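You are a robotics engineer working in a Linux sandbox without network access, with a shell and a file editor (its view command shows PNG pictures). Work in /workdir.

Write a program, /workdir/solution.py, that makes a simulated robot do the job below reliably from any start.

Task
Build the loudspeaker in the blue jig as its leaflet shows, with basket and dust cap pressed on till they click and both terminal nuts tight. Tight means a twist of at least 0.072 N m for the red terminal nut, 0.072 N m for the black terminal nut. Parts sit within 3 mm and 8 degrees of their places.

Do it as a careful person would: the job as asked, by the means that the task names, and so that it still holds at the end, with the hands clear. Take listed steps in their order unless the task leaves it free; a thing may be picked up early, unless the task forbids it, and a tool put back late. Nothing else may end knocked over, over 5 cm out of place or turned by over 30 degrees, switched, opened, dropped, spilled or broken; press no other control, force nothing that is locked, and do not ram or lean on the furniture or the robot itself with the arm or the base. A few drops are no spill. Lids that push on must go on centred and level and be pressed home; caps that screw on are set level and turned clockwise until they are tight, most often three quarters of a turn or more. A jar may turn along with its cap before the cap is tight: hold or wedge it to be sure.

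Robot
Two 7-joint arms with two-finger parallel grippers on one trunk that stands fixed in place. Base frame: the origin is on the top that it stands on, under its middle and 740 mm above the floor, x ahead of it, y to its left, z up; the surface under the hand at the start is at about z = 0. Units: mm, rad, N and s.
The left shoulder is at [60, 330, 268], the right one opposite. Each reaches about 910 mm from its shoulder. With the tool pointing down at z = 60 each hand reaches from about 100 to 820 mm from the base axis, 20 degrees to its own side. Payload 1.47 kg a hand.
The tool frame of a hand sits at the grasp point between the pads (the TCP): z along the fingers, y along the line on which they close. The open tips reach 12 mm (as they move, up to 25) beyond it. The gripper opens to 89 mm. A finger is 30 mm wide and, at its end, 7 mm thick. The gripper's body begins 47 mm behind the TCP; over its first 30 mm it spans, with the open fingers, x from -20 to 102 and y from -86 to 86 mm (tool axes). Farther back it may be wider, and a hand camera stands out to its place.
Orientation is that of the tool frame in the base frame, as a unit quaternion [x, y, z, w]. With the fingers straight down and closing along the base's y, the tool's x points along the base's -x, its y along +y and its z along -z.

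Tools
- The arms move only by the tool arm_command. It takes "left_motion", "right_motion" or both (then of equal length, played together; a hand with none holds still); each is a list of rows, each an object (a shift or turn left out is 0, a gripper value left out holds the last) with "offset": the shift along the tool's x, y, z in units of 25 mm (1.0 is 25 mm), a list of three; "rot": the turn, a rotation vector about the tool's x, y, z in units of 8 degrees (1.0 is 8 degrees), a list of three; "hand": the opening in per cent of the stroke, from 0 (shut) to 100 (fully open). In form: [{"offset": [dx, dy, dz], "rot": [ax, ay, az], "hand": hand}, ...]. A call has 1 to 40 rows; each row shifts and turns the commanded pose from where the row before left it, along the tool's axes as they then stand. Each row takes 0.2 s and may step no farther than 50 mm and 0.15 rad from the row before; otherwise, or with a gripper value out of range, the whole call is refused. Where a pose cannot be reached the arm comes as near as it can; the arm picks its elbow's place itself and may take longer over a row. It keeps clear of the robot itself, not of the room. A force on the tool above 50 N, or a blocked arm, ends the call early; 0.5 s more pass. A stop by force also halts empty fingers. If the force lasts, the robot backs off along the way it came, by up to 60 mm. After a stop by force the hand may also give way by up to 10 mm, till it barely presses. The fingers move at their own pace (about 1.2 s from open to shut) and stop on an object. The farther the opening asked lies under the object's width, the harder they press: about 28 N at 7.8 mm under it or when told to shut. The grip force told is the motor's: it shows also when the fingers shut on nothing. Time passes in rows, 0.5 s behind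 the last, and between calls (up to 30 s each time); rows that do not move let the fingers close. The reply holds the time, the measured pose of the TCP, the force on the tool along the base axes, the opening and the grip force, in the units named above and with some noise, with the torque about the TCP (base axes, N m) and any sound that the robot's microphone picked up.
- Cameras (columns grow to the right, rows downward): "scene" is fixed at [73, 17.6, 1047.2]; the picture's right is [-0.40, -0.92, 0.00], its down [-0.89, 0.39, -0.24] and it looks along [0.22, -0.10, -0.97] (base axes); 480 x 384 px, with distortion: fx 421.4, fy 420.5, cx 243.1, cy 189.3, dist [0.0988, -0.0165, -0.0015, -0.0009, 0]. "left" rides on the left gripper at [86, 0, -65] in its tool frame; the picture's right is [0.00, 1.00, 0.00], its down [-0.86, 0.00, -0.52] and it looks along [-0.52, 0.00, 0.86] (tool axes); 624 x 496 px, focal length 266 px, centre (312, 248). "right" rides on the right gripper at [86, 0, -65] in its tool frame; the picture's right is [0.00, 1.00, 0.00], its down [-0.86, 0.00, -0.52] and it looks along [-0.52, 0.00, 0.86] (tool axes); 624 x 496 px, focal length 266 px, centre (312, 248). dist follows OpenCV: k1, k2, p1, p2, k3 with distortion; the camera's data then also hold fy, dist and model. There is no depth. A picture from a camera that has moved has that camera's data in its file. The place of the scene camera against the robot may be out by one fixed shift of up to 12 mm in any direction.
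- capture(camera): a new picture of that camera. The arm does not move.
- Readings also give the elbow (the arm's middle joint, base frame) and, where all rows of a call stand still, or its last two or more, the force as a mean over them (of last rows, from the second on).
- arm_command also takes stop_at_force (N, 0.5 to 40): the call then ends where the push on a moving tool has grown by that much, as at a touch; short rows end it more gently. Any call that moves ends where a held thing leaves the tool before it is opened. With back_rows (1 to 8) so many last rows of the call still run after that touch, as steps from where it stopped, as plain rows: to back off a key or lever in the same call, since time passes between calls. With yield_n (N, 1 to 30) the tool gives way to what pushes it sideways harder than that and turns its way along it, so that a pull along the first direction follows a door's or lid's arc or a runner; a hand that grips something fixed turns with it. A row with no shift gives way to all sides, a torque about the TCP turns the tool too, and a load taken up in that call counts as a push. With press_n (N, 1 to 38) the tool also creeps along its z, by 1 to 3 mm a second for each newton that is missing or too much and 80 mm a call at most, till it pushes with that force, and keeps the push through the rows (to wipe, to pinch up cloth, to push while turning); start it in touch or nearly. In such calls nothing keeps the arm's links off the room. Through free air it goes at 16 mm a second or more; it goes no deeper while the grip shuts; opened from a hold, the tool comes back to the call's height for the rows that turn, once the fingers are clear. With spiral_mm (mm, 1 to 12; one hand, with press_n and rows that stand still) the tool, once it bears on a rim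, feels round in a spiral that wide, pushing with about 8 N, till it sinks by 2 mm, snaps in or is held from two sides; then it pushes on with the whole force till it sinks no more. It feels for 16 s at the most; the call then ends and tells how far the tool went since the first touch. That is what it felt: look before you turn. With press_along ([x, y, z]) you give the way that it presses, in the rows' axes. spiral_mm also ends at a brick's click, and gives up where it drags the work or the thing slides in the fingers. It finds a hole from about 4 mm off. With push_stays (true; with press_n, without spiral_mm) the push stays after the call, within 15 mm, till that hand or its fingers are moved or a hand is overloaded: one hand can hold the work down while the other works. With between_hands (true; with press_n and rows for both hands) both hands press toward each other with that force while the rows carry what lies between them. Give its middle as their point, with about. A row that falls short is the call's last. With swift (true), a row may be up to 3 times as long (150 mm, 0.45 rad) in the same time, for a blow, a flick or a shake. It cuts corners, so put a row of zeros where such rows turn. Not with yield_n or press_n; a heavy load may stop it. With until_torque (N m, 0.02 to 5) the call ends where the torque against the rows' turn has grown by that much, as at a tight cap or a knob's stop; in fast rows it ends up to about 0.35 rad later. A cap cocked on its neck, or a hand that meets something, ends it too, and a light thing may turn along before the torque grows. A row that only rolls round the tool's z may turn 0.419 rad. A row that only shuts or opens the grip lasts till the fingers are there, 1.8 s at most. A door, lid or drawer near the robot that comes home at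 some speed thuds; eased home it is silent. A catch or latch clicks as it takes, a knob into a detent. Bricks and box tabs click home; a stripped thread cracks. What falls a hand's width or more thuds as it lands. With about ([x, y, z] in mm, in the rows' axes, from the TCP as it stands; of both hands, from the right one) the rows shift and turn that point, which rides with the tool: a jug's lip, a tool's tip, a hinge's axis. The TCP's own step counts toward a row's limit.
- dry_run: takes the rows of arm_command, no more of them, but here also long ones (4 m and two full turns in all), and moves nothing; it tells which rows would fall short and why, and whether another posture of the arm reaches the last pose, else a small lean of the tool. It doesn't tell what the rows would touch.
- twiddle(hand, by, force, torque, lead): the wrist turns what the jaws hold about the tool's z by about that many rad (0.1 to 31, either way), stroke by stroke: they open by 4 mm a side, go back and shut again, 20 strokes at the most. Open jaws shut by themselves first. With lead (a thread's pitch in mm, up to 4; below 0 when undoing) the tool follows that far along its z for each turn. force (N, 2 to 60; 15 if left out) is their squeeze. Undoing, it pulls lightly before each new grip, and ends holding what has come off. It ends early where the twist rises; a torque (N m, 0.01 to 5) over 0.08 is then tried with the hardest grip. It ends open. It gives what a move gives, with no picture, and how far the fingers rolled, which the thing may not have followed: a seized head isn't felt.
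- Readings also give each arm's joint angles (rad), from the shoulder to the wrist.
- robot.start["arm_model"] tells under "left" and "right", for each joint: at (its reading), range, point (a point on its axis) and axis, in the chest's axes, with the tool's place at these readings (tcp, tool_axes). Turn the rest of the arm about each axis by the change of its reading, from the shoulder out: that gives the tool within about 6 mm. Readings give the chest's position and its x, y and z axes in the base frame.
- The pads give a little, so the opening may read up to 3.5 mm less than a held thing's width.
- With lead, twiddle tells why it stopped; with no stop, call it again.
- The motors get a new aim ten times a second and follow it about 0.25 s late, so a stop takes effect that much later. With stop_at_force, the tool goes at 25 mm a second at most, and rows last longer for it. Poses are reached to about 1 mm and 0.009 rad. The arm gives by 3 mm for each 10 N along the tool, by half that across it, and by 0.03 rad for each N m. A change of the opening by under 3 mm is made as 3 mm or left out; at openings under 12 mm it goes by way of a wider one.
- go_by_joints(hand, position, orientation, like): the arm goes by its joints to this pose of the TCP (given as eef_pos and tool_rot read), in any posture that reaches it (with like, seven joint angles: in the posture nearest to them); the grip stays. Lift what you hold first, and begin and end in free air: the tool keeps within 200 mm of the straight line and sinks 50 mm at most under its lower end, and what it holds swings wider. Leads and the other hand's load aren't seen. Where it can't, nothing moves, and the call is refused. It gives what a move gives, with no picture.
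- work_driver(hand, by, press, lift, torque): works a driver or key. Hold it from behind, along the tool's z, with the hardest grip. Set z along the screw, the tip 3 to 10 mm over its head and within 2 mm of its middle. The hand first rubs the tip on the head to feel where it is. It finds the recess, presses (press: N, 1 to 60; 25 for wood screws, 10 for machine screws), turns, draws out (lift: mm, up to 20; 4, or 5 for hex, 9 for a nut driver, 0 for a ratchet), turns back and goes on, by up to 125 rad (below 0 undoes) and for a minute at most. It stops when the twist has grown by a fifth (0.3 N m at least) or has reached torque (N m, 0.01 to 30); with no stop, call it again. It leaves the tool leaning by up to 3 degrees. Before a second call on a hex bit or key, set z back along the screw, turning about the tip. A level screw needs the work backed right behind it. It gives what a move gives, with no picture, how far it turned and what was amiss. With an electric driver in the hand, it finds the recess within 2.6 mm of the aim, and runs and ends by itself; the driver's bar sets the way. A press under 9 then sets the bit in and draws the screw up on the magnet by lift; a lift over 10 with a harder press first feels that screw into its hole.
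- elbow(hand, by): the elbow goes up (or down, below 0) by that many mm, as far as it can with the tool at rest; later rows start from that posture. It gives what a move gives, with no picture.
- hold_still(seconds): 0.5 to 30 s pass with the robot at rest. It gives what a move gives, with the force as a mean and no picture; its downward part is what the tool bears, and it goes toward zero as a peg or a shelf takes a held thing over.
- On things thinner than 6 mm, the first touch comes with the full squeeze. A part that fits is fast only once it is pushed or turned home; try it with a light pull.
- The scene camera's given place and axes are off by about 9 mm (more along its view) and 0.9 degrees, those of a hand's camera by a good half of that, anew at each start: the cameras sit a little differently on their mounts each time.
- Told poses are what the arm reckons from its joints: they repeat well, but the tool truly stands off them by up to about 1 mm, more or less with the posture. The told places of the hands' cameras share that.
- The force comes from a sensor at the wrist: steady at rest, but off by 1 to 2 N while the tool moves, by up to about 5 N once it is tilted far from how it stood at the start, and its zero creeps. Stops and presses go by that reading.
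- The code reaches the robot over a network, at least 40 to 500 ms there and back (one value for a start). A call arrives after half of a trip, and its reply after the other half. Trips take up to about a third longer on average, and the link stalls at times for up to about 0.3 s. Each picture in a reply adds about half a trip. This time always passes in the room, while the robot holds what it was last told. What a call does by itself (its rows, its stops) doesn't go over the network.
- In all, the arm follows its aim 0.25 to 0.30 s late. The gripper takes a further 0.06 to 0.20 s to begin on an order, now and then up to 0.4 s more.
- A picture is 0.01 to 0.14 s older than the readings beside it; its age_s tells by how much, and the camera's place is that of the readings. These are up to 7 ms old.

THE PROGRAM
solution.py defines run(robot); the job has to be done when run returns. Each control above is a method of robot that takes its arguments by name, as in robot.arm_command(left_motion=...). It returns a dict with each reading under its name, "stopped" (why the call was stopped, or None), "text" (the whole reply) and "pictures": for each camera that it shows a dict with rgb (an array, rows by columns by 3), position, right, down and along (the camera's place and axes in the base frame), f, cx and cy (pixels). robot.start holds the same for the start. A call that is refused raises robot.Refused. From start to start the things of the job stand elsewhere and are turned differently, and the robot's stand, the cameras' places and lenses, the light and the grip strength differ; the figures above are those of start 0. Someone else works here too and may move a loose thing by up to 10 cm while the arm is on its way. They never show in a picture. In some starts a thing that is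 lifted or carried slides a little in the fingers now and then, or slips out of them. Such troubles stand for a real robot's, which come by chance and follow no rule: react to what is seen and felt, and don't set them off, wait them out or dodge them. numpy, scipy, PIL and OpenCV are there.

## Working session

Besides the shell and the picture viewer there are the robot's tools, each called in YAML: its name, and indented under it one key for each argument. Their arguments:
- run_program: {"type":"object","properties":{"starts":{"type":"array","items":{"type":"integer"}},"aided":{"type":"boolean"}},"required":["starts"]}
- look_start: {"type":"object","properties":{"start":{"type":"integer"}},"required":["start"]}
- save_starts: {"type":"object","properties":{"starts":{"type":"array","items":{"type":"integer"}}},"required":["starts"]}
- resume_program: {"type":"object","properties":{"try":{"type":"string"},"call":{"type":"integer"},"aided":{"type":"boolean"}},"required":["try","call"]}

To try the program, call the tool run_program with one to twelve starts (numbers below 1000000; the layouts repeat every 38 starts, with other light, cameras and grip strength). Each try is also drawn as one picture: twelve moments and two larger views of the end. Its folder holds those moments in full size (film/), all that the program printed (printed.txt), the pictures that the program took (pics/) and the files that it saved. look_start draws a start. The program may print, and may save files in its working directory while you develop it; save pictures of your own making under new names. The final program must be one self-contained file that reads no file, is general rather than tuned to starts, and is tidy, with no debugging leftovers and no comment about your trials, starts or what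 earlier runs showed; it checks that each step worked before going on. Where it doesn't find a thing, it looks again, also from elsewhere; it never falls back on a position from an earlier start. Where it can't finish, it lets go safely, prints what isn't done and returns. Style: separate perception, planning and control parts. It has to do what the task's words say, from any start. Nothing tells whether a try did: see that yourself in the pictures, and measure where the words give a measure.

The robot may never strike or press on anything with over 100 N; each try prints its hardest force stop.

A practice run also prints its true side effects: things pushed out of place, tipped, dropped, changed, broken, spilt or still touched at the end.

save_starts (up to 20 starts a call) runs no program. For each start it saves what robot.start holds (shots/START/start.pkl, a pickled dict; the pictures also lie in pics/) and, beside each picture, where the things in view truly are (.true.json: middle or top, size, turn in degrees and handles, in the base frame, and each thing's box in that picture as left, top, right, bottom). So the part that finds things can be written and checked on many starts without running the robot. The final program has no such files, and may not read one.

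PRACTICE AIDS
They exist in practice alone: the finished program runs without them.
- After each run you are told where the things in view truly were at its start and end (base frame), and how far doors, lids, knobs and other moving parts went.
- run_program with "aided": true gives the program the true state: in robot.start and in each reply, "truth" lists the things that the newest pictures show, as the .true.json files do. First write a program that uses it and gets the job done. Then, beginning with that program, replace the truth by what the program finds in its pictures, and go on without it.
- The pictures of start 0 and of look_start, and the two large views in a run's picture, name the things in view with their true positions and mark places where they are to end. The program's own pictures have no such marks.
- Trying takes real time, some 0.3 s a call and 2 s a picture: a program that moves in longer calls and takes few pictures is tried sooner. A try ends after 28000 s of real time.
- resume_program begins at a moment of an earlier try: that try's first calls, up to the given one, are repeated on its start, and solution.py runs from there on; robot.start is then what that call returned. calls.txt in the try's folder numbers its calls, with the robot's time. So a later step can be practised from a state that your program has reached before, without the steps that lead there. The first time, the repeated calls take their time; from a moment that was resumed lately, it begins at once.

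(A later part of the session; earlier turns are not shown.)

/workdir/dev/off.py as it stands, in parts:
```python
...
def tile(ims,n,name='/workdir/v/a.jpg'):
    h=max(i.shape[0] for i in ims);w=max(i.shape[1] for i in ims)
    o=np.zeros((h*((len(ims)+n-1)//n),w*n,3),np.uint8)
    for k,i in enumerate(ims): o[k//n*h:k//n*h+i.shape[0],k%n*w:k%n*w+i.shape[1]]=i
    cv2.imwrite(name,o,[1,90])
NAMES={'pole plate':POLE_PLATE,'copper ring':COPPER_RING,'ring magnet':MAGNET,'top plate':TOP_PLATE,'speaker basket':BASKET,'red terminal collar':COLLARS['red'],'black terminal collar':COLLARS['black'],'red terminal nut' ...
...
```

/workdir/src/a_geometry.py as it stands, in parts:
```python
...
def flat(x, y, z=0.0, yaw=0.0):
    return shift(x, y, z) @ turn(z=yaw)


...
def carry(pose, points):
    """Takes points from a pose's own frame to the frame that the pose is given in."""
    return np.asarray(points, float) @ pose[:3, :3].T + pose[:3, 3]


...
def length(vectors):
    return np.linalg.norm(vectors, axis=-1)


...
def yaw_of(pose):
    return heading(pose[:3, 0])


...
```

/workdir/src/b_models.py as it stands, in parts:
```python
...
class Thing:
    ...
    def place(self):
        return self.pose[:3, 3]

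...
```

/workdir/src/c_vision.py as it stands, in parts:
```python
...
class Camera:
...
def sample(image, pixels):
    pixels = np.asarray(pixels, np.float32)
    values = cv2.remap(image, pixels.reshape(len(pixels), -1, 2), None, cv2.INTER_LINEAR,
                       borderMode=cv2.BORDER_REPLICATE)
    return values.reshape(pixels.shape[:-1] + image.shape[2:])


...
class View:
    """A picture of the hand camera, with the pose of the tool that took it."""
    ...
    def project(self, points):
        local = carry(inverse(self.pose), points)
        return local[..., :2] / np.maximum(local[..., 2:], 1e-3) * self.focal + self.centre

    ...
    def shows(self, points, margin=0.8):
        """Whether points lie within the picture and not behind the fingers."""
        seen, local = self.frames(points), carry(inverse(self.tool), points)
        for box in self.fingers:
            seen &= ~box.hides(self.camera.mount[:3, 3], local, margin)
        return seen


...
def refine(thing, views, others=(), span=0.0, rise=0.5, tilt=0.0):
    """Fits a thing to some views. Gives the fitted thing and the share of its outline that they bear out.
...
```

```bash
cd /workdir && cat src/c_vision.py; cat dev/off.py dev/xlib.py
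```

```text
# ======================================================================================
# Perception: pictures, and models fitted to their edges
# ======================================================================================


@dataclass
class Camera:
    mount: np.ndarray = field(default_factory=CAMERA_MOUNT.copy)


def sample(image, pixels):
    pixels = np.asarray(pixels, np.float32)
    values = cv2.remap(image, pixels.reshape(len(pixels), -1, 2), None, cv2.INTER_LINEAR,
                       borderMode=cv2.BORDER_REPLICATE)
    return values.reshape(pixels.shape[:-1] + image.shape[2:])


def edge_field(image, floor):
    """The direction of the edge at each pixel as a doubled angle, with a length from 0 (flat) to 1 (sharp)."""
    right, down = (cv2.Scharr(image, cv2.CV_32F, *order, scale=1 / 32) for order in ((1, 0), (0, 1)))
    xx, yy, xy = (right * right).sum(2), (down * down).sum(2), (right * down).sum(2)
    return np.dstack([xx - yy, 2 * xy]) / (xx + yy + np.float32(floor ** 2))[..., None]


def doubled(directions):
    x, y = np.moveaxis(directions, -1, 0)
    return np.stack([x * x - y * y, 2 * x * y], -1)


class View:
    """A picture of the hand camera, with the pose of the tool that took it."""

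    def __init__(self, picture, camera, opening):
        told = shift(*picture['position'])
        told[:3, :3] = Rotation.from_matrix(np.c_[picture['right'], picture['down'], picture['along']]).as_matrix()
        self.tool = told @ inverse(CAMERA_MOUNT)
        self.camera, self.opening = camera, opening
        self.focal, self.centre = picture['f'], np.array([picture['cx'], picture['cy']]) - 0.5
        self.rgb = np.ascontiguousarray(picture['rgb'], np.uint8)
        self.tones = cv2.GaussianBlur(np.sqrt(self.rgb + np.float32(10)), (0, 0), 0.6)
        self.grain = float(np.median(length(np.diff(self.tones[::4], axis=1)))) + 0.015
        self.edges = edge_field(self.tones, 2.5 * self.grain)
        self.fingers = finger_boxes(opening)

    @property
    def pose(self):
        return self.tool @ self.camera.mount

    @property
    def eye(self):
        return self.pose[:3, 3]

    def project(self, points):
        local = carry(inverse(self.pose), points)
        return local[..., :2] / np.maximum(local[..., 2:], 1e-3) * self.focal + self.centre

    def rays(self, pixels):
        slopes = (np.asarray(pixels, float) - self.centre) / self.focal
        return unit(np.insert(slopes, 2, 1.0, axis=-1) @ self.pose[:3, :3].T)

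    def frames(self, points):
        return (np.abs(self.project(points) - self.centre) < self.centre - 4).all(-1)

    def shows(self, points, margin=0.8):
        """Whether points lie within the picture and not behind the fingers."""
        seen, local = self.frames(points), carry(inverse(self.tool), points)
        for box in self.fingers:
            seen &= ~box.hides(self.camera.mount[:3, 3], local, margin)
        return seen


def unhidden(view, points, others):
    """Whether a view shows these points, with some other things about."""
    seen = view.shows(points)
    for other in others:
        rays = unit(points - view.eye)
        passing = length(np.cross(rays, other.middle - view.eye)) < other.shape.radius + other.shape.height / 2
        doubtful = np.flatnonzero(seen & passing)
        if len(doubtful):
            back = inverse(other.pose)
            depth = other.shape.trace(carry(back, view.eye), carry(back, points[doubtful]))[1]
            seen[doubtful] = depth > length(points[doubtful] - view.eye) - 2
    return seen


class Outline:
    """The edges of a thing that one view should show, and where the picture has them."""

    CREASE_WEIGHT = 0.25

    def __init__(self, view, points, along, weights, share=1.0):
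        self.view, self.points, self.along, self.weights, self.share = view, points, along, weights, share
        self.targets = self.normals = self.found = None

    @classmethod
    def of(cls, thing, view, others=()):
        points, along, bold = thing.shape.visible_edges(carry(inverse(thing.pose), view.eye))
        seen = unhidden(view, carry(thing.pose, points), others)
        weights = np.where(bold, 1.0, cls.CREASE_WEIGHT)
        return cls(view, points[seen], along[seen], weights[seen], (seen & bold).sum() / max(bold.sum(), 1))

    def drawn(self, pose):
        """The pixels of the edge points, and the edges' normals there."""
        pixels = self.view.project(carry(pose, self.points))
        along = unit(self.view.project(carry(pose, self.points + 0.1 * self.along)) - pixels)
        return pixels, along[:, ::-1] * [-1, 1]

    def agreement(self, pose, shifts):
        """For each shift of the pose, how well each edge point lies along an edge of the picture."""
        pixels = self.view.project(carry(pose, self.points) + shifts[:, None])
        return (sample(self.view.edges, pixels) * doubled(self.drawn(pose)[1])).sum(-1)

    def snap(self, pose, reach):
        """Finds, for each edge point, the picture's edge within so many pixels across it."""
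        pixels, self.normals = self.drawn(pose)
        steps = np.arange(-reach - 1, reach + 1.1, 0.5)
        tones = sample(self.view.tones, pixels[:, None] + self.normals[:, None] * steps[:, None])
        slopes, steps = length(tones[:, 2:] - tones[:, :-2]), steps[2:-2]
        before, here, after = slopes[:, :-2], slopes[:, 1:-1], slopes[:, 2:]
        peaks = (here >= before) & (here > after) & (here > 2.2 * self.view.grain)
        rows, best = np.arange(len(pixels)), (peaks * np.sqrt(here) * np.exp(-(steps / reach) ** 2)).argmax(1)
        before, here, after = before[rows, best], here[rows, best], after[rows, best]
        offsets = steps[best] + 0.25 * (after - before) / np.maximum(2 * here - before - after, 1e-6)
        self.found = peaks[rows, best]
        self.targets = pixels + self.normals * (offsets * self.found)[:, None]

    def misses(self, pose):
        return ((self.view.project(carry(pose, self.points)) - self.targets) * self.normals).sum(1)

    def support(self, pose):
        """The share of the bold edges that the picture bears out."""
        self.snap(pose, 1.5)
        met = self.found & (np.abs(self.misses(pose)) < 1.2) & (self.agreement(pose, np.zeros((1, 3)))[0] > 0.2)
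        return float(met[self.weights == 1].mean())


def outlines_of(thing, views, others=(), least=0.2):
    views = [view for view in views if view.frames(thing.skin()[::7]).mean() > least]
    return [outline for outline in (Outline.of(thing, view, others) for view in views) if outline.share > least]


def settle(outlines, poses_for, slack, reaches):
    """Finds the values for which poses_for(values) puts the outlines on the pictures' edges.

    Slack tells how far each value is expected to lie from zero; with none it is held there.
    """
    slack = np.asarray(slack, float)
    values, free = np.zeros(len(slack)), np.flatnonzero(slack)

    def misses(trial):
        return np.concatenate([outline.misses(pose) for outline, pose in zip(outlines, poses_for(trial))])

    for reach in reaches:
        for outline, pose in zip(outlines, poses_for(values)):
            outline.snap(pose, reach)
        trust = np.concatenate([o.weights * o.found * min(1.0, 80 / o.weights.sum()) for o in outlines])
        base = misses(values)
        slopes = np.stack([(misses(values + 0.01 * np.eye(len(slack))[i]) - base) / 0.01 for i in free], 1)
        step = np.zeros(len(free))
        for _ in range(5):
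            weighted = slopes.T * (trust / (1 + ((base + slopes @ step) / (0.3 * reach)) ** 2))
            step = -np.linalg.solve(weighted @ slopes + np.diag(slack[free] ** -2),
                                    weighted @ base + values[free] / slack[free] ** 2)
        values[free] += step
    return values


def search(outlines, pose, span, pitch, turns=(0,)):
    """The level shift, within a span, and the turn at which the outlines agree best with the pictures."""
    steps = np.arange(-span, span + pitch / 2, pitch)
    shifts = np.array([(x, y, 0) for x in steps for y in steps])
    poses = [nudged(pose, [0, 0, 0, 0, 0, angle]) for angle in turns]
    scores = np.array([sum(o.agreement(turned, shifts) @ o.weights for o in outlines) for turned in poses])
    best_turn, best_shift = np.unravel_index(scores.argmax(), scores.shape)
    return shift(*shifts[best_shift]) @ poses[best_turn]


def refine(thing, views, others=(), span=0.0, rise=0.5, tilt=0.0):
    """Fits a thing to some views. Gives the fitted thing and the share of its outline that they bear out.

    Span is how far to search sideways; rise and tilt are how much its height and its tilt may be out.
    """
    outlines = outlines_of(thing, views, others)
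    if outlines and span:
        turns = [0] if thing.shape.round else np.degrees(np.linspace(-1, 1, 5) * min(span, 4) / thing.shape.radius)
        thing = Thing(thing.shape, search(outlines, thing.pose, span, max(1.0, span / 7), turns))
        outlines = outlines_of(thing, views, others) if span > 4 else outlines
    if not outlines:
        return thing, 0.0
    slack = [3, 3, rise, tilt, tilt, 0 if thing.shape.round else 4]
    step = settle(outlines, lambda values: [nudged(thing.pose, values)] * len(outlines), slack, (3, 2, 1.5, 1.5))
    pose = nudged(thing.pose, step)
    support = np.average([o.support(pose) for o in outlines], weights=[o.share for o in outlines])
    return Thing(thing.shape, pose), float(support)


import glob,pickle,json,time,sys,os
exec(''.join(open(f).read() for f in sorted(glob.glob('/workdir/src/*.py'))))
np.set_printoptions(precision=2,suppress=True,linewidth=170)
def draw(view,thing,others=(),size=300,pad=10,label=''):
    o=Outline.of(thing,view,others);uv=view.project(carry(thing.pose,o.points));al=view.project(thing.skin())
    lo=np.clip(al.min(0)-pad,0,[600,470]).astype(int);hi=np.clip(al.max(0)+pad,lo+16,[624,496]).astype(int)
    z=min(size/(hi-lo));im=cv2.resize(view.rgb[lo[1]:hi[1],lo[0]:hi[0],::-1],None,fx=z,fy=z,interpolation=cv2.INTER_CUBIC)
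    im=(255*(im/255.)**.75).astype(np.uint8)
    for q,w in zip(uv,o.weights): cv2.circle(im,tuple(((q-lo+.5)*z).astype(int)),1 if w==1 and size>250 else 0,(0,255,0) if w==1 else (255,0,255),-1)
    im=im[::-1,::-1].copy();cv2.putText(im,label,(2,12),0,.42,(0,255,255),1);return im
def tile(ims,n,name='/workdir/v/a.jpg'):
    h=max(i.shape[0] for i in ims);w=max(i.shape[1] for i in ims)
    o=np.zeros((h*((len(ims)+n-1)//n),w*n,3),np.uint8)
    for k,i in enumerate(ims): o[k//n*h:k//n*h+i.shape[0],k%n*w:k%n*w+i.shape[1]]=i
    cv2.imwrite(name,o,[1,90])
NAMES={'pole plate':POLE_PLATE,'copper ring':COPPER_RING,'ring magnet':MAGNET,'top plate':TOP_PLATE,'speaker basket':BASKET,'red terminal collar':COLLARS['red'],'black terminal collar':COLLARS['black'],'red terminal nut':NUTS['red'],'black terminal nut':NUTS['black'],'yellow spider':SPIDER,'speaker cone':CONE,'dust cap':DUST_CAP,'gasket segment':GASKET,'cone stand':CONE_STAND,'loudspeaker leaflet':LEAFLET}
def true_thing(t):
    sh=NAMES.get(t['name'])
    if sh is None: return None
    x,y,z=t['centre'];P=flat(x,y,t['foot_top_z'][0] if not t['tilt'] else 0,t['yaw']+90)
    P=P@shift({BASKET:13,GASKET:6,LEAFLET:-96.5}.get(sh,0));th=Thing(sh,P);th.tilt=t['tilt'];return th
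import numpy as np, pickle, time
from scipy.spatial.transform import Rotation as Rot
DOWN=np.diag([-1.,1,-1])
def Rz(a): return Rot.from_euler('z',a,degrees=True).as_matrix()
def Ry(a): return Rot.from_euler('y',a,degrees=True).as_matrix()
def Rx(a): return Rot.from_euler('x',a,degrees=True).as_matrix()
class X:
    def __init__(s,robot):
        s.r=robot; s.last=robot.start; s.shots=[]
    def pose(s,h):
        return np.array(s.last[h+'_eef_pos'],float),Rot.from_quat(s.last[h+'_tool_rot']).as_matrix()
    def rows(s,h,p,R,step=45,rstep=0.14,hand=None):
        p0,R0=s.pose(h); p=np.array(p,float)
        rv=Rot.from_matrix(R0.T@R).as_rotvec()
        n=int(max(1,np.ceil(np.linalg.norm(p-p0)/step),np.ceil(np.linalg.norm(rv)/rstep)))
        rows=[];Rc=R0
        for i in range(n):
            r={'offset':list(map(float,Rc.T@(p-p0)/n/25)),'rot':list(map(float,np.degrees(rv)/n/8))}
            if hand is not None: r['hand']=hand
            rows.append(r); Rc=Rc@Rot.from_rotvec(rv/n).as_matrix()
        return rows
    def cmd(s,h,rows,show=False,**k):
        for i in range(0,len(rows),40):
            s.last=s.r.arm_command(**{h+'_motion':rows[i:i+40]},**k)
            if show: print(s.last['text'])
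            elif s.last['stopped']: print('STOP',s.last['stopped'])
        return s.last
    def move(s,h,p,R,step=45,hand=None,show=False,**k):
        return s.cmd(h,s.rows(h,p,R,step,hand=hand),show,**k)
    def shot(s,h,tag=''):
        r=s.r.capture(camera=h); pic=dict(r['pictures'][h]); pic['tag']=tag
        if h!='scene': pic['tcp'],pic['R']=s.pose(h)
        pic['truth']=r.get('truth'); pic['cam']=h
        s.shots.append(pic); return r
    def save(s,name='shots.pkl'):
        pickle.dump(s.shots,open(name,'wb'))
    def look(s,h,target,dist,R,v=170,tag='',hand=None):
        # put the camera so that target is at image row v, at distance dist
        al=np.array([-0.5177,0,0.8555]);dn=np.array([-0.8555,0,-0.5177])
        d=al+dn*(v-248)/266.4; d/=np.linalg.norm(d)
        cam=np.array(target)-R@d*dist
        p=cam-R@np.array([86,0,-65.])
        s.move(h,p,R,hand=hand); print(tag,p.round(1),s.last[h+'_eef_pos']); return s.shot(h,tag)
class Kin:
    def __init__(s,start,h):
        m=start['arm_model'][h]; s.at=np.array(m['at']); s.rng=np.array(m['range'])
        s.pt=np.array(m['point'])+[0,0,268.]; s.ax=np.array(m['axis']); s.ax/=np.linalg.norm(s.ax,axis=1)[:,None]
        s.tcp=np.array(m['tcp'])+[0,0,268.]; s.R=np.array(m['tool_axes']).T
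    def fk(s,q):
        R=np.eye(3);t=np.zeros(3);P=[];A=[]
        for i in range(7):
            P.append(R@s.pt[i]+t);A.append(R@s.ax[i])
            Q=Rot.from_rotvec(s.ax[i]*(q[i]-s.at[i])).as_matrix()
            t=t+R@(s.pt[i]-Q@s.pt[i]);R=R@Q
        return R@s.tcp+t,R@s.R,np.array(P),np.array(A)
    def ik(s,p,R,q0=None):
        if q0 is None:
            q0=np.array([np.arctan2(p[1]-s.pt[0][1],p[0]-60)*s.ax[0][2],0,0,1.9,0,1.2,0])
            _,R0,_,A=s.fk(q0); q0[6]=Rot.from_matrix(R@R0.T).as_rotvec()@A[6]
        q=np.array(q0,float)
        for it in range(100):
            t,Rc,P,A=s.fk(q)
            e=np.r_[(p-t)/300,Rot.from_matrix(R@Rc.T).as_rotvec()]
            if np.abs(e).max()<1e-5: break
            J=np.vstack([np.cross(A,t-P).T/300,A.T]); J[:,2]=0
            d=J.T@np.linalg.solve(J@J.T+1e-3*np.eye(6),e)
            q+=d*min(1,0.3/np.abs(d).max())
        q[6]=(q[6]+np.pi)%(2*np.pi)-np.pi
        return q,np.abs(e).max()
def tool(yaw,pitch=0,roll=0):
    # yaw: heading of the tool's x (camera side); pitch>0 lowers the camera side
    return Rz(yaw)@Ry(pitch)@Rx(roll)@np.diag([1.,-1,-1])
def goj(x,h,p,R,like=None):
    if like is None: like,e=Kin(x.r.start,h).ik(np.array(p,float),R)
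    try:
        x.last=x.r.go_by_joints(hand=h,position=[float(v) for v in p],orientation=[float(v) for v in Rot.from_matrix(R).as_quat()],like=[float(v) for v in like])
        return True
    except x.r.Refused as e:
        print('refused',e); return False
def lookj(x,h,target,dist,R,v=200,tag='',u=312):
    al=np.array([-0.5177,0,0.8555]);dn=np.array([-0.8555,0,-0.5177])
    d=al+dn*(v-248)/266.4+np.array([0,1,0])*(u-312)/266.4; d/=np.linalg.norm(d)
    p=np.array(target)-R@d*dist-R@np.array([86,0,-65.])
    return atj(x,h,p,R,tag)
def atj(x,h,p,R,tag=''):
    if goj(x,h,p,R):
        if x.last['stopped']: print('STOP',x.last['stopped'])
        x.last=x.r.hold_still(seconds=0.5); x.shot(h,tag); x.shots[-1]['q']=x.last[h+'_joint angles']
        print(tag,x.last['t'],np.round(p),(np.array(x.last[h+'_eef_pos'])-p).round(1),x.last[h+'_joint angles'])
    else: print(tag,np.round(p))
```

View /workdir/start0/pics/000_scene.png

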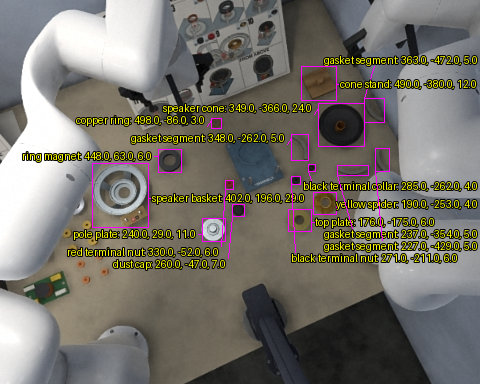

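```bash
cd /workdir && ls start0 start0/pics shots/0 shots/0/pics v; cat dev/e6.py dev/t2.py; python -c "
import pickle,json
s=pickle.load(open('shots/0/start.pkl','rb'))
print({k:(v if k not in('pictures',) else list(v)) for k,v in s.items()})
print(open('shots/0/pics/000_scene.true.json').read()[:3000])
"
```

```text
shots/0:
pics
start.pkl

shots/0/pics:
000_left.json
000_left.png
000_left.true.json
000_right.json
000_right.png
000_right.true.json
000_scene.json
000_scene.png
000_scene.true.json

start0:
pics

start0/pics:
000_left.json
000_left.png
000_right.json
000_right.png
000_scene.json
000_scene.png

v:
a.jpg
a.png
b.jpg
sc0.jpg
sc1.jpg
sc2.jpg
def run(robot):
    x=X(robot);h='right'
    goj(x,'left',[350,480,330],tool(30))
    for yaw,w,z in [(-120,100,110),(-50,60,140),(20,25,110),(90,80,140),(160,40,110)]:
        goj(x,h,[365,-135,z],tool(yaw)); x.cmd(h,[{'hand':w}]); x.shot(h,'cal')
    goj(x,h,[365,-135,110],tool(20)); x.cmd(h,[{'hand':100}])
    for d in [(1,0,0)]*5+[(-1,0,0)]*4+[(0,1,0)]*5+[(0,0,1)]*4:
        x.cmd(h,[{'offset':[v*.35/25 for v in d]},{}]); x.shot(h,'step')
    for d in [(30,0,0),(0,30,0),(-30,0,0),(0,-30,0),(0,0,-40),(0,0,40)]:
        x.cmd(h,[{'offset':[v/25 for v in d]}]); x.shot(h,'big');x.shot(h,'big2'); x.cmd(h,[{}]);x.shot(h,'big3')
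    for yaw in (50,-10,20):
        goj(x,h,[365,-135,110],tool(yaw)); x.shot(h,'goj');x.shot(h,'goj2'); x.cmd(h,[{}]);x.shot(h,'goj3')
    x.save()
exec(open('/workdir/dev/off.py').read())
for f in sorted(glob.glob('runs/*/shots.pkl'))[-3:]:
    S=pickle.load(open(f,'rb'));cam=Camera()
    V=[View(s,cam,w*.889) for s,w in zip(S,[100,60,25,80,40]+[100]*99)]
    jig=Thing(JIG,flat(385.5,-135));t=time.time()
    O=[Outline.of(jig,v) for v in V[:5]];print(time.time()-t,V[0].grain)
    def pf(x):
        cam.mount=nudged(CAMERA_MOUNT,x[6:]);return [nudged(jig.pose,x[:6])]*5
    x=settle(O,pf,[5,5,.5,0,0,3,5,5,5,1,1,1],(16,12,8,5,3,2,1.5,1.5));jig.pose=pf(x)[0];print(f,x,time.time()-t,[round(o.support(jig.pose),2) for o in O])
    for s,v in zip(S,V):
        th,q=refine(jig,[v],rise=3);d=th.place-jig.place
        if '38' in f or s['tag']=='cal': print(s['tag'],s['age_s'],'tcp',s['tcp'],'camtold-tcp',v.tool[:3,3]-s['tcp'],'err(camtold)',d,'err(tcp)',d+s['tcp']-v.tool[:3,3],round(q,2))
tile([draw(v,jig,size=450) for v in V[:3]],3)
{'stopped': None, 'text': 't: 0.0\nleft_eef_pos: [462.6, -5.0, 301.6]\nleft_tool_rot: [0.0, 1.0, 0.0, 0.0]\nleft_contact_force: [0.0, 0.0, 0.0]\nleft_torque: [0.0, 0.0, 0.0]\nleft_width: 88.9\nleft_finger_force: 0.2\nleft_joint angles: [0.433, 0.159, 0.288, 1.642, -0.045, 1.346, -2.416]\nleft_elbow: [140.8, 275.9, 548.9]\nright_eef_pos: [397.8, -405.2, 284.6]\nright_tool_rot: [0.0, 1.0, 0.0, 0.0]\nright_contact_force: [0.0, 0.0, 0.0]\nright_torque: [0.0, 0.0, 0.0]\nright_width: 88.9\nright_finger_force: 0.1\nright_joint angles: [-1.007, -0.581, 0.627, 2.297, 0.335, 1.346, 2.601]\nright_elbow: [19.0, -207.9, 536.1]\nchest position: [0.0, 0.1, 268.1]\nchest axes: [[1.0, 0.0, 0.0], [0.0, 1.0, 0.0], [0.0, 0.0, 1.0]]', 't': 0.0, 'left_eef_pos': [462.6, -5.0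, 301.6], 'left_tool_rot': [0.0, 1.0, 0.0, 0.0], 'left_contact_force': [0.0, 0.0, 0.0], 'left_torque': [0.0, 0.0, 0.0], 'left_width': 88.9, 'left_finger_force': 0.2, 'left_joint angles': [0.433, 0.159, 0.288, 1.642, -0.045, 1.346, -2.416], 'left_elbow': [140.8, 275.9, 548.9], 'right_eef_pos': [397.8, -405.2, 284.6], 'right_tool_rot': [0.0, 1.0, 0.0, 0.0], 'right_contact_force': [0.0, 0.0, 0.0], 'right_torque': [0.0, 0.0, 0.0], 'right_width': 88.9, 'right_finger_force': 0.1, 'right_joint angles': [-1.007, -0.581, 0.627, 2.297, 0.335, 1.346, 2.601], 'right_elbow': [19.0, -207.9, 536.1], 'chest position': [0.0, 0.1, 268.1], 'chest axes': [[1.0, 0.0, 0.0], [0.0, 1.0, 0.0], [0.0, 0.0, 1.0]], 'pictures': ['scene', 'right', 'left'], 'arm_model': {'left': {'at': [0.43249, 0.1597, 0.28728, 1.64253, -0.04625, 1.34617, -2.41484], 'range': [[-3.05433, 3.05433], [-2.02458, 2.05949], [-3.05433, 3.05433], [-0.05236, 3.15905], [-3.05433, 3.05433], [-1.65806, 3.10669], [-3.05433, 3.05433]], 'point': [[60.0, 330.0, 0.0], [60.0, 330.0, 0.0], [102.3, 310.5, 289.3], [141.2, 276.1, 281.3], [406.0, 45.5, 280.4], [406.0, 45.5, 280.4], [462.8, -5.0, 183.4]], 'axis': [[0.0, 0.0, -1.0], [0.4192, 0.9079, 0.0], [-0.1443, 0.0666, -0.9873], [0.6561, 0.7534, -0.0451], [-0.7285, 0.6477, 0.2229], [0.6645, 0.7473, 0.0], [0.0002, -0.0001, 1.0]], 'slides': [False, False, False, False, False, False, False], 'tcp': [462.7, -5.0, 33.6], 'tool_axes': [[-1.0, 0.0, 0.0002], [0.0, 1.0, 0.0001], [-0.0002, 0.0001, -1.0]]}, 'right': {'at': [-1.00653, -0.5805, 0.62605, 2.29685, 0.33563, 1.34565, 2.60089], 'range': [[-3.05433, 3.05433], [-2.02458, 2.05949], [-3.05433, 3.05433], [-0.05236, 3.15905], [-3.05433, 3.05433], [-1.65806, 3.10669], [-3.05433, 3.05433]], 'point': [[60.0, -330.0, 0.0], [60.0, -330.0, 0.0], [-25.9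, -194.2, 245.0], [19.1, -207.8, 268.4], [332.5, -366.1, 263.4], [332.5, -366.1, 263.4], [397.7, -405.2, 166.4]], 'axis': [[0.0, 0.0, 1.0], [0.845, 0.5348, 0.0], [-0.2933, 0.4634, 0.8362], [0.4227, 0.8474, -0.3214], [0.836, -0.5015, -0.2228], [0.5144, 0.8576, -0.0003], [0.0002, -0.0005, -1.0]], 'slides': [False, False, False, False, False, False, False], 'tcp': [397.7, -405.3, 16.6], 'tool_axes': [[-1.0, -0.0005, -0.0002], [-0.0005, 1.0, -0.0005], [0.0002, -0.0005, -1.0]]}}}
{"time_s": 0.0, "things": [{"name": "pole plate", "centre": [240.0, 29.0, 11.0], "size": [56.0, 56.0, 22.0], "yaw": 51.0, "tilt": 0, "foot_top_z": [0.0, 22.0], "box": [202, 218, 225, 241]}, {"name": "copper ring", "centre": [498.0, -86.0, 3.0], "size": [26.0, 26.0, 6.0], "yaw": 72.0, "tilt": 0, "foot_top_z": [0.0, 6.0], "box": [211, 118, 221, 128]}, {"name": "ring magnet", "centre": [448.0, 63.0, 6.0], "size": [58.0, 58.0, 12.0], "yaw": -177.0, "tilt": 0, "foot_top_z": [0.0, 12.0], "box": [158, 149, 181, 172]}, {"name": "top plate", "centre": [176.0, -175.0, 6.0], "size": [54.0, 54.0, 11.0], "yaw": 107.0, "tilt": 0, "foot_top_z": [0.0, 11.0], "box": [288, 209, 311, 231]}, {"name": "black terminal collar", "centre": [285.0, -262.0, 4.0], "size": [15.0, 15.0, 8.0], "yaw": 87.0, "tilt": 0, "foot_top_z": [0.0, 8.0], "box": [308, 164, 315, 171]}, {"name": "yellow spider", "centre": [190.0, -253.0, 4.0], "size": [58.0, 58.0, 8.0], "yaw": 1.0, "tilt": 0, "foot_top_z": [0.0, 8.0], "box": [313, 192, 336, 214]}, {"name": "speaker cone", "centre": [349.0, -366.0, 24.0], "size": [112.0, 112.0, 48.0], "yaw": 25.0, "tilt": 0, "foot_top_z": [0.0, 48.0], "box": [318, 103, 364, 146]}, {"name": "gasket segment", "centre": [363.0, -472.0, 5.0], "size": [78.0, 22.0, 9.0], "yaw": 7.0, "tilt": 0, "foot_top_z": [0.0, 9.0],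 "box": [364, 98, 384, 122]}, {"name": "gasket segment", "centre": [237.0, -354.0, 5.0], "size": [78.0, 22.0, 9.0], "yaw": 70.0, "tilt": 0, "foot_top_z": [0.0, 9.0], "box": [337, 165, 368, 175]}, {"name": "gasket segment", "centre": [227.0, -429.0, 5.0], "size": [78.0, 22.0, 9.0], "yaw": -1.0, "tilt": 0, "foot_top_z": [0.0, 9.0], "box": [375, 148, 389, 171]}, {"name": "gasket segment", "centre": [348.0, -262.0, 5.0], "size": [78.0, 22.0, 9.0], "yaw": -176.0, "tilt": 0, "foot_top_z": [0.0, 9.0], "box": [291, 134, 308, 160]}, {"name": "speaker basket", "centre": [402.0, 196.0, 29.0], "size": [128.0, 154.0, 57.0], "yaw": -84.0, "tilt": 0, "foot_top_z": [0.0, 57.0], "box": [92, 163, 148, 227]}, {"name": "red terminal nut", "centre": [330.0, -52.0, 6.0], "size": [21.0, 21.0, 12.0], "yaw": 47.0, "tilt": 0, "foot_top_z": [0.0, 12.0], "box": [225, 180, 233, 189]}, {"name": "black terminal nut", "centre": [271.0, -211.0, 6.0], "size": [21.0, 21.0, 12.0], "yaw": -49.0, "tilt": 0, "foot_top_z": [0.0, 12.0], "box": [291, 176, 300, 184]}, {"name": "dust cap", "centre": [260.0, -47.0, 7.0], "size": [30.0, 30.0, 14.0], "yaw": -137.0, "tilt": 0, "foot_top_z": [0.0, 14.0], "box": [232, 204, 244, 216]}, {"name": "cone stand", "centre": [490.0, -380.0, 12.0], "size": [70.0, 70.0, 24.0], "yaw": -90.0, "tilt": 0, "foot_top_z": [0.0, 24.0], "box": [301, 66, 336, 100]}]}
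```

```bash
cd /workdir && python -c "
exec(open('dev/off.py').read())
ims=[]
for k in range(38):
    im=cv2.resize(cv2.imread(f'shots/{k}/pics/000_right.png'),None,fx=.36,fy=.36,interpolation=cv2.INTER_AREA);cv2.putText(im,str(k),(2,14),0,.5,(0,255,255),1);ims.append(im[:140])
    s=pickle.load(open(f'shots/{k}/start.pkl','rb'));print(k,s['right_eef_pos'],s['right_tool_rot'],s['left_eef_pos'],np.round(s['right_joint angles'],1)) if k%3==0 else 0
tile(ims,7)
"
```

```text
0 [397.8, -405.2, 284.6] [0.0, 1.0, 0.0, 0.0] [462.6, -5.0, 301.6] [-1.  -0.6  0.6  2.3  0.3  1.3  2.6]
3 [152.4, -609.0, 284.3] [0.0, 1.0, 0.001, 0.0] [319.0, -33.2, 376.0] [-1.2 -0.6 -0.   2.4 -0.   1.3  1.9]
6 [65.4, -622.9, 321.2] [0.002, 1.0, 0.001, 0.0] [462.8, -2.8, 357.1] [-1.4 -0.6 -0.1  2.3 -0.1  1.4  1.7]
9 [276.0, -371.5, 307.0] [-0.001, 1.0, -0.001, 0.0] [388.9, -41.5, 325.8] [-1.  -1.1  0.4  2.5  0.4  1.7  2.4]
12 [391.6, -416.4, 288.3] [0.0, 1.0, 0.001, -0.001] [462.0, -12.8, 320.0] [-1.  -0.6  0.6  2.3  0.3  1.3  2.6]
15 [66.1, -623.8, 314.4] [0.0, 1.0, 0.0, 0.0] [389.2, -46.5, 298.9] [-1.5 -0.6 -0.   2.4 -0.   1.4  1.6]
18 [474.7, -460.5, 292.2] [-0.001, 1.0, -0.001, 0.001] [386.7, 62.4, 311.9] [-1.1 -0.2  0.7  2.   0.1  1.3  2.7]
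21 [400.2, -439.9, 317.7] [-0.003, 1.0, -0.002, 0.001] [384.1, -72.6, 373.3] [-1.1 -0.5  0.6  2.2  0.3  1.4  2.5]
24 [416.0, -453.5, 376.0] [-0.001, 1.0, 0.0, 0.0] [490.7, -15.6, 296.5] [-1.1 -0.4  0.6  1.9  0.2  1.6  2.6]
27 [406.1, -221.8, 311.9] [0.0, 1.0, 0.0, 0.0] [374.9, 113.0, 331.1] [ 0.4 -0.4 -0.   2.2 -0.   1.3 -2.8]
30 [386.4, -405.1, 376.2] [-0.001, 1.0, 0.0, 0.0] [462.2, 5.4, 343.8] [-1.  -0.6  0.5  2.1  0.3  1.6  2.6]
33 [394.0, -505.8, 312.4] [0.0, 1.0, 0.0, 0.0] [462.8, -17.4, 314.8] [-1.1 -0.4  0.5  2.1  0.2  1.4  2.5]
36 [152.9, -608.6, 270.5] [0.0, 1.0, 0.0, 0.0] [462.7, -0.5, 355.6] [-1.2 -0.6 -0.1  2.5 -0.   1.3  1.9]
```

View /workdir/v/a.jpg

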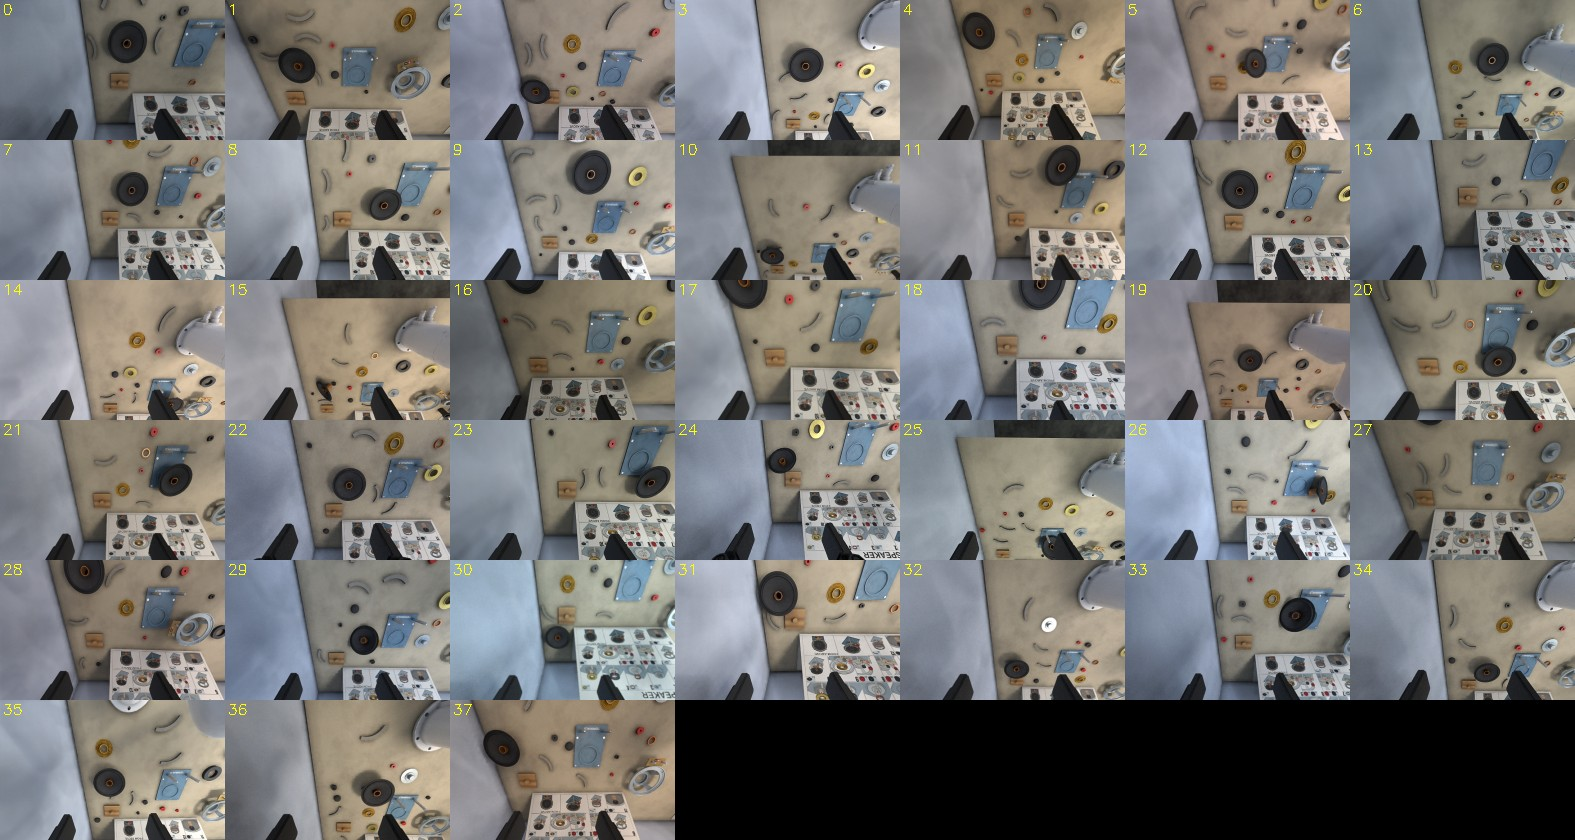

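```bash
cd /workdir && cat > dev/truth.py <<'E'
def truth_of(k):
    T={}
    for c in ('scene','right','left'):
        for t in json.load(open(f'/workdir/shots/{k%38}/pics/000_{c}.true.json'))['things']: T[(t['name'],tuple(t['centre']))]=t
    return list(T.values())
E
cat dev/truth.py >> dev/off.py; python -c "
exec(open('dev/off.py').read())
for k in range(38):
    s=pickle.load(open(f'shots/{k}/start.pkl','rb'));T=truth_of(k)
    st=[t['centre'][:2] for t in T if t['name']=='cone stand'];lf=[(t['centre'][:2],t['yaw']) for t in T if t['name']=='loudspeaker leaflet']
    v=View(s['pictures']['right'],Camera(),88.9)
    g=np.array(st[0])+[-104,245] if st else np.array(lf[0][0])+[-254,0] if lf else None
    if g is None: print(k,'?');continue
    j,q=refine(Thing(JIG,flat(*g)),[v],span=20)
    print(k,st,lf,j.place[:2].round(),round(yaw_of(j.pose)),round(q,2),'stud r',[round(length(carry(j.pose,[*a,0])[:2]-[60,-330])) for a in STUDS.values()],len([t for t in T if t['name'] in NAMES]))
"
```

```text
0 [[490.0, -380.0]] [] [ 378. -131.] 0 0.89 stud r [323, 300] 16
1 ?
2 [[490.0, -480.0]] [] [ 374. -235.] 0 0.92 stud r [262, 248] 16
3 ?
4 [[490.0, -380.0]] [] [ 376. -143.] 0 0.93 stud r [314, 292] 16
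5 [] [([641.0, -74.0], -89.0)] [384. -54.] 1 0.26 stud r [382, 355] 16
6 ?
7 [] [([589.0, -185.0], -90.0)] [ 333. -190.] 0 0.91 stud r [251, 230] 16
8 ?
9 ?
10 ?
11 [] [([639.0, -111.0], -92.0)] [ 384. -127.] 0 0.68 stud r [330, 307] 16
12 [[490.0, -430.0]] [([649.0, -143.0], -90.0)] [ 383. -187.] 0 0.76 stud r [294, 276] 16
13 ?
14 ?
15 ?
16 [[490.0, -480.0]] [] [ 394. -240.] 0 0.84 stud r [278, 266] 16
17 ?
18 [[490.0, -480.0]] [] [ 394. -226.] 0 0.84 stud r [284, 270] 16
19 ?
20 ?
21 [[490.0, -480.0]] [([648.0, -252.0], -90.0)] [ 391. -244.] -2 0.54 stud r [275, 263] 16
22 [[490.0, -480.0]] [([639.0, -235.0], -90.0)] [ 376. -243.] 0 0.69 stud r [260, 248] 16
23 [[490.0, -480.0]] [([639.0, -235.0], -90.0)] [ 381. -229.] -1 0.65 stud r [271, 257] 16
24 [] [([589.0, -185.0], -90.0)] [ 337. -190.] 0 0.6 stud r [254, 233] 16
25 ?
26 ?
27 ?
28 ?
29 [[490.0, -480.0]] [] [ 386. -232.] 0 0.9 stud r [273, 260] 16
30 [] [([539.0, -135.0], -90.0)] [ 287. -141.] 0 0.96 stud r [254, 226] 16
31 [[390.0, -380.0]] [([546.0, -152.0], -91.0)] [ 288. -139.] 0 0.94 stud r [257, 229] 16
32 ?
33 ?
34 ?
35 ?
36 ?
37 ?
```

```bash
cd /workdir && python -c "
exec(open('dev/off.py').read())
ims=[]
for k in (3,6,10,14,15,19,25,32,36,34,9,35):
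    im=cv2.resize(cv2.imread(f'shots/{k}/pics/000_scene.png'),None,fx=.75,fy=.75,interpolation=cv2.INTER_AREA);cv2.putText(im,str(k),(2,14),0,.5,(0,255,255),1);ims.append(im)
tile(ims,4)
"
```

```text
(no output)
```

View /workdir/v/a.jpg

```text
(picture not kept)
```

```bash
cd /workdir && ls src && cat > dev/t3.py <<'E'
exec(open('/workdir/dev/off.py').read())
ims=[]
for k in range(38):
    s=pickle.load(open(f'shots/{k}/start.pkl','rb'))
    v=View(s['pictures']['right'],Camera(),88.9)
    L=np.log(cv2.GaussianBlur(v.rgb.astype(np.float32),(0,0),1)+8)
    xs=np.arange(0,560,4.);ys=np.arange(-1000,0,2.)
    P=np.stack([*np.meshgrid(xs,ys,indexing='ij'),np.zeros((len(xs),len(ys)))],-1)
    seen=v.shows(P.reshape(-1,3),4).reshape(P.shape[:2]);c=sample(L,v.project(P))
    core=seen&(P[...,0]>130)&(P[...,0]<430)&(P[...,1]>-470)
    t=np.median(c[core],0);b=(c-t)[...,2]-(c-t)[...,0]
    prof=np.ma.median(np.ma.masked_array(b,~seen),0).filled(np.nan)
    cum=np.nancumsum(np.where(ys<-400,np.sign(prof-.14),0));w=ys[cum.argmax()]
    print(k,np.exp(t).round(),w,'wall b',np.nanpercentile(prof[ys<w-6],[0,50,100]).round(2),'table',np.nanpercentile(prof[(ys>w+6)&(ys<-400)],[0,50,100]).round(2),'jig b',np.percentile(b[seen&(P[...,1]>w+30)],99).round(2))
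E
python dev/t3.py
```

```text
a_geometry.py
b_models.py
c_vision.py
0 [106. 104. 102.] -494.0 wall b [0.19 0.2  0.21] table [-0.1  -0.1  -0.09] jig b 0.46
1 [117. 109.  99.] -496.0 wall b [0.24 0.25 0.25] table [-0.06 -0.05 -0.05] jig b 0.49
2 [158. 146. 137.] -592.0 wall b [0.3  0.31 0.32] table [-0.04 -0.01  0.02] jig b 0.55
3 [203. 191. 176.] -694.0 wall b [0.27 0.28 0.29] table [-0.02 -0.01 -0.  ] jig b 0.53
4 [141. 125. 104.] -500.0 wall b [0.27 0.29 0.31] table [-0.05 -0.04 -0.02] jig b 0.48
5 [153. 135. 122.] -500.0 wall b [0.28 0.28 0.31] table [-0.04 -0.03 -0.01] jig b 0.49
6 [174. 167. 151.] -752.0 wall b [0.29 0.3  0.32] table [-0.02 -0.01  0.04] jig b 0.51
7 [134. 125. 117.] -554.0 wall b [0.25 0.28 0.3 ] table [-0.06 -0.05 -0.04] jig b 0.51
8 [170. 159. 146.] -594.0 wall b [0.24 0.24 0.26] table [-0.08 -0.06 -0.05] jig b 0.47
9 [162. 156. 146.] -548.0 wall b [0.29 0.29 0.31] table [-0.02 -0.01  0.01] jig b 0.58
10 [171. 160. 141.] -796.0 wall b [0.29 0.3  0.31] table [-0.02 -0.    0.01] jig b 0.53
11 [137. 123. 107.] -498.0 wall b [0.26 0.28 0.28] table [-0.05 -0.04 -0.03] jig b 0.53
12 [149. 141. 132.] -544.0 wall b [0.25 0.25 0.27] table [-0.06 -0.05 -0.03] jig b 0.5
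13 [134. 130. 122.] -492.0 wall b [0.27 0.28 0.29] table [-0.04 -0.03 -0.02] jig b 0.52
14 [206. 186. 162.] -750.0 wall b [0.29 0.31 0.32] table [-0.03 -0.01  0.04] jig b 0.41
15 [198. 177. 148.] -800.0 wall b [0.31 0.31 0.32] table [-0.02  0.    0.03] jig b 0.55
16 [131. 121. 106.] -596.0 wall b [0.28 0.3  0.31] table [-0.06 -0.04 -0.  ] jig b 0.49
17 [161. 150. 132.] -494.0 wall b [0.28 0.29 0.3 ] table [-0.05 -0.03 -0.02] jig b 0.51
18 [130. 153. 159.] -1000.0 wall b nan table [-0.31 -0.    0.02] jig b 0.19
19 [162. 142. 127.] -800.0 wall b [0.27 0.28 0.28] table [-0.05 -0.03  0.05] jig b 0.53
20 [133. 127. 117.] -508.0 wall b [0.26 0.27 0.27] table [-0.07 -0.05 -0.  ] jig b 0.48
21 [146. 134. 116.] -602.0 wall b [0.3  0.31 0.34] table [-0.02 -0.    0.01] jig b 0.62
22 [136. 129. 122.] -598.0 wall b [0.27 0.3  0.31] table [-0.04 -0.03 -0.01] jig b 0.53
23 [138. 132. 122.] -598.0 wall b [0.25 0.26 0.27] table [-0.06 -0.05 -0.04] jig b 0.53
24 [167. 160. 151.] -542.0 wall b [0.25 0.27 0.28] table [-0.05 -0.04 -0.02] jig b 0.47
25 [195. 188. 164.] -790.0 wall b [0.3  0.3  0.31] table [-0.    0.01  0.02] jig b 0.34
26 [185. 184. 177.] -598.0 wall b [0.27 0.29 0.31] table [-0.02 -0.01  0.  ] jig b 0.53
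27 [123. 119. 107.] -496.0 wall b [0.26 0.27 0.28] table [-0.06 -0.04 -0.03] jig b 0.45
28 [131. 118. 111.] -498.0 wall b [0.26 0.26 0.28] table [-0.07 -0.05 -0.03] jig b 0.52
29 [140. 139. 135.] -592.0 wall b [0.28 0.31 0.32] table [-0.04 -0.02 -0.  ] jig b 0.53
30 [168. 173. 161.] -504.0 wall b [0.26 0.27 0.28] table [-0.03 -0.01 -0.01] jig b 0.47
31 [178. 165. 150.] -496.0 wall b [0.27 0.27 0.28] table [-0.04 -0.03 -0.02] jig b 0.49
32 [177. 165. 150.] -700.0 wall b [0.28 0.29 0.31] table [-0.03 -0.01 -0.01] jig b 0.53
33 [153. 150. 143.] -592.0 wall b [0.27 0.29 0.31] table [-0.03 -0.02  0.  ] jig b 0.5
34 [168. 159. 145.] -690.0 wall b [0.28 0.29 0.31] table [-0.03 -0.02 -0.01] jig b 0.54
35 [159. 154. 138.] -500.0 wall b [0.25 0.28 0.28] table [-0.06 -0.04 -0.03] jig b 0.5
36 [190. 174. 154.] -696.0 wall b [0.25 0.27 0.28] table [-0.05 -0.04  0.02] jig b 0.5
37 [145. 129. 114.] -494.0 wall b [0.25 0.27 0.27] table [-0.06 -0.04 -0.  ] jig b 0.47
numpy/lib/_nanfunctions_impl.py:1616: RuntimeWarning: Mean of empty slice
  return np.nanmean(a, axis, out=out, keepdims=keepdims)
```

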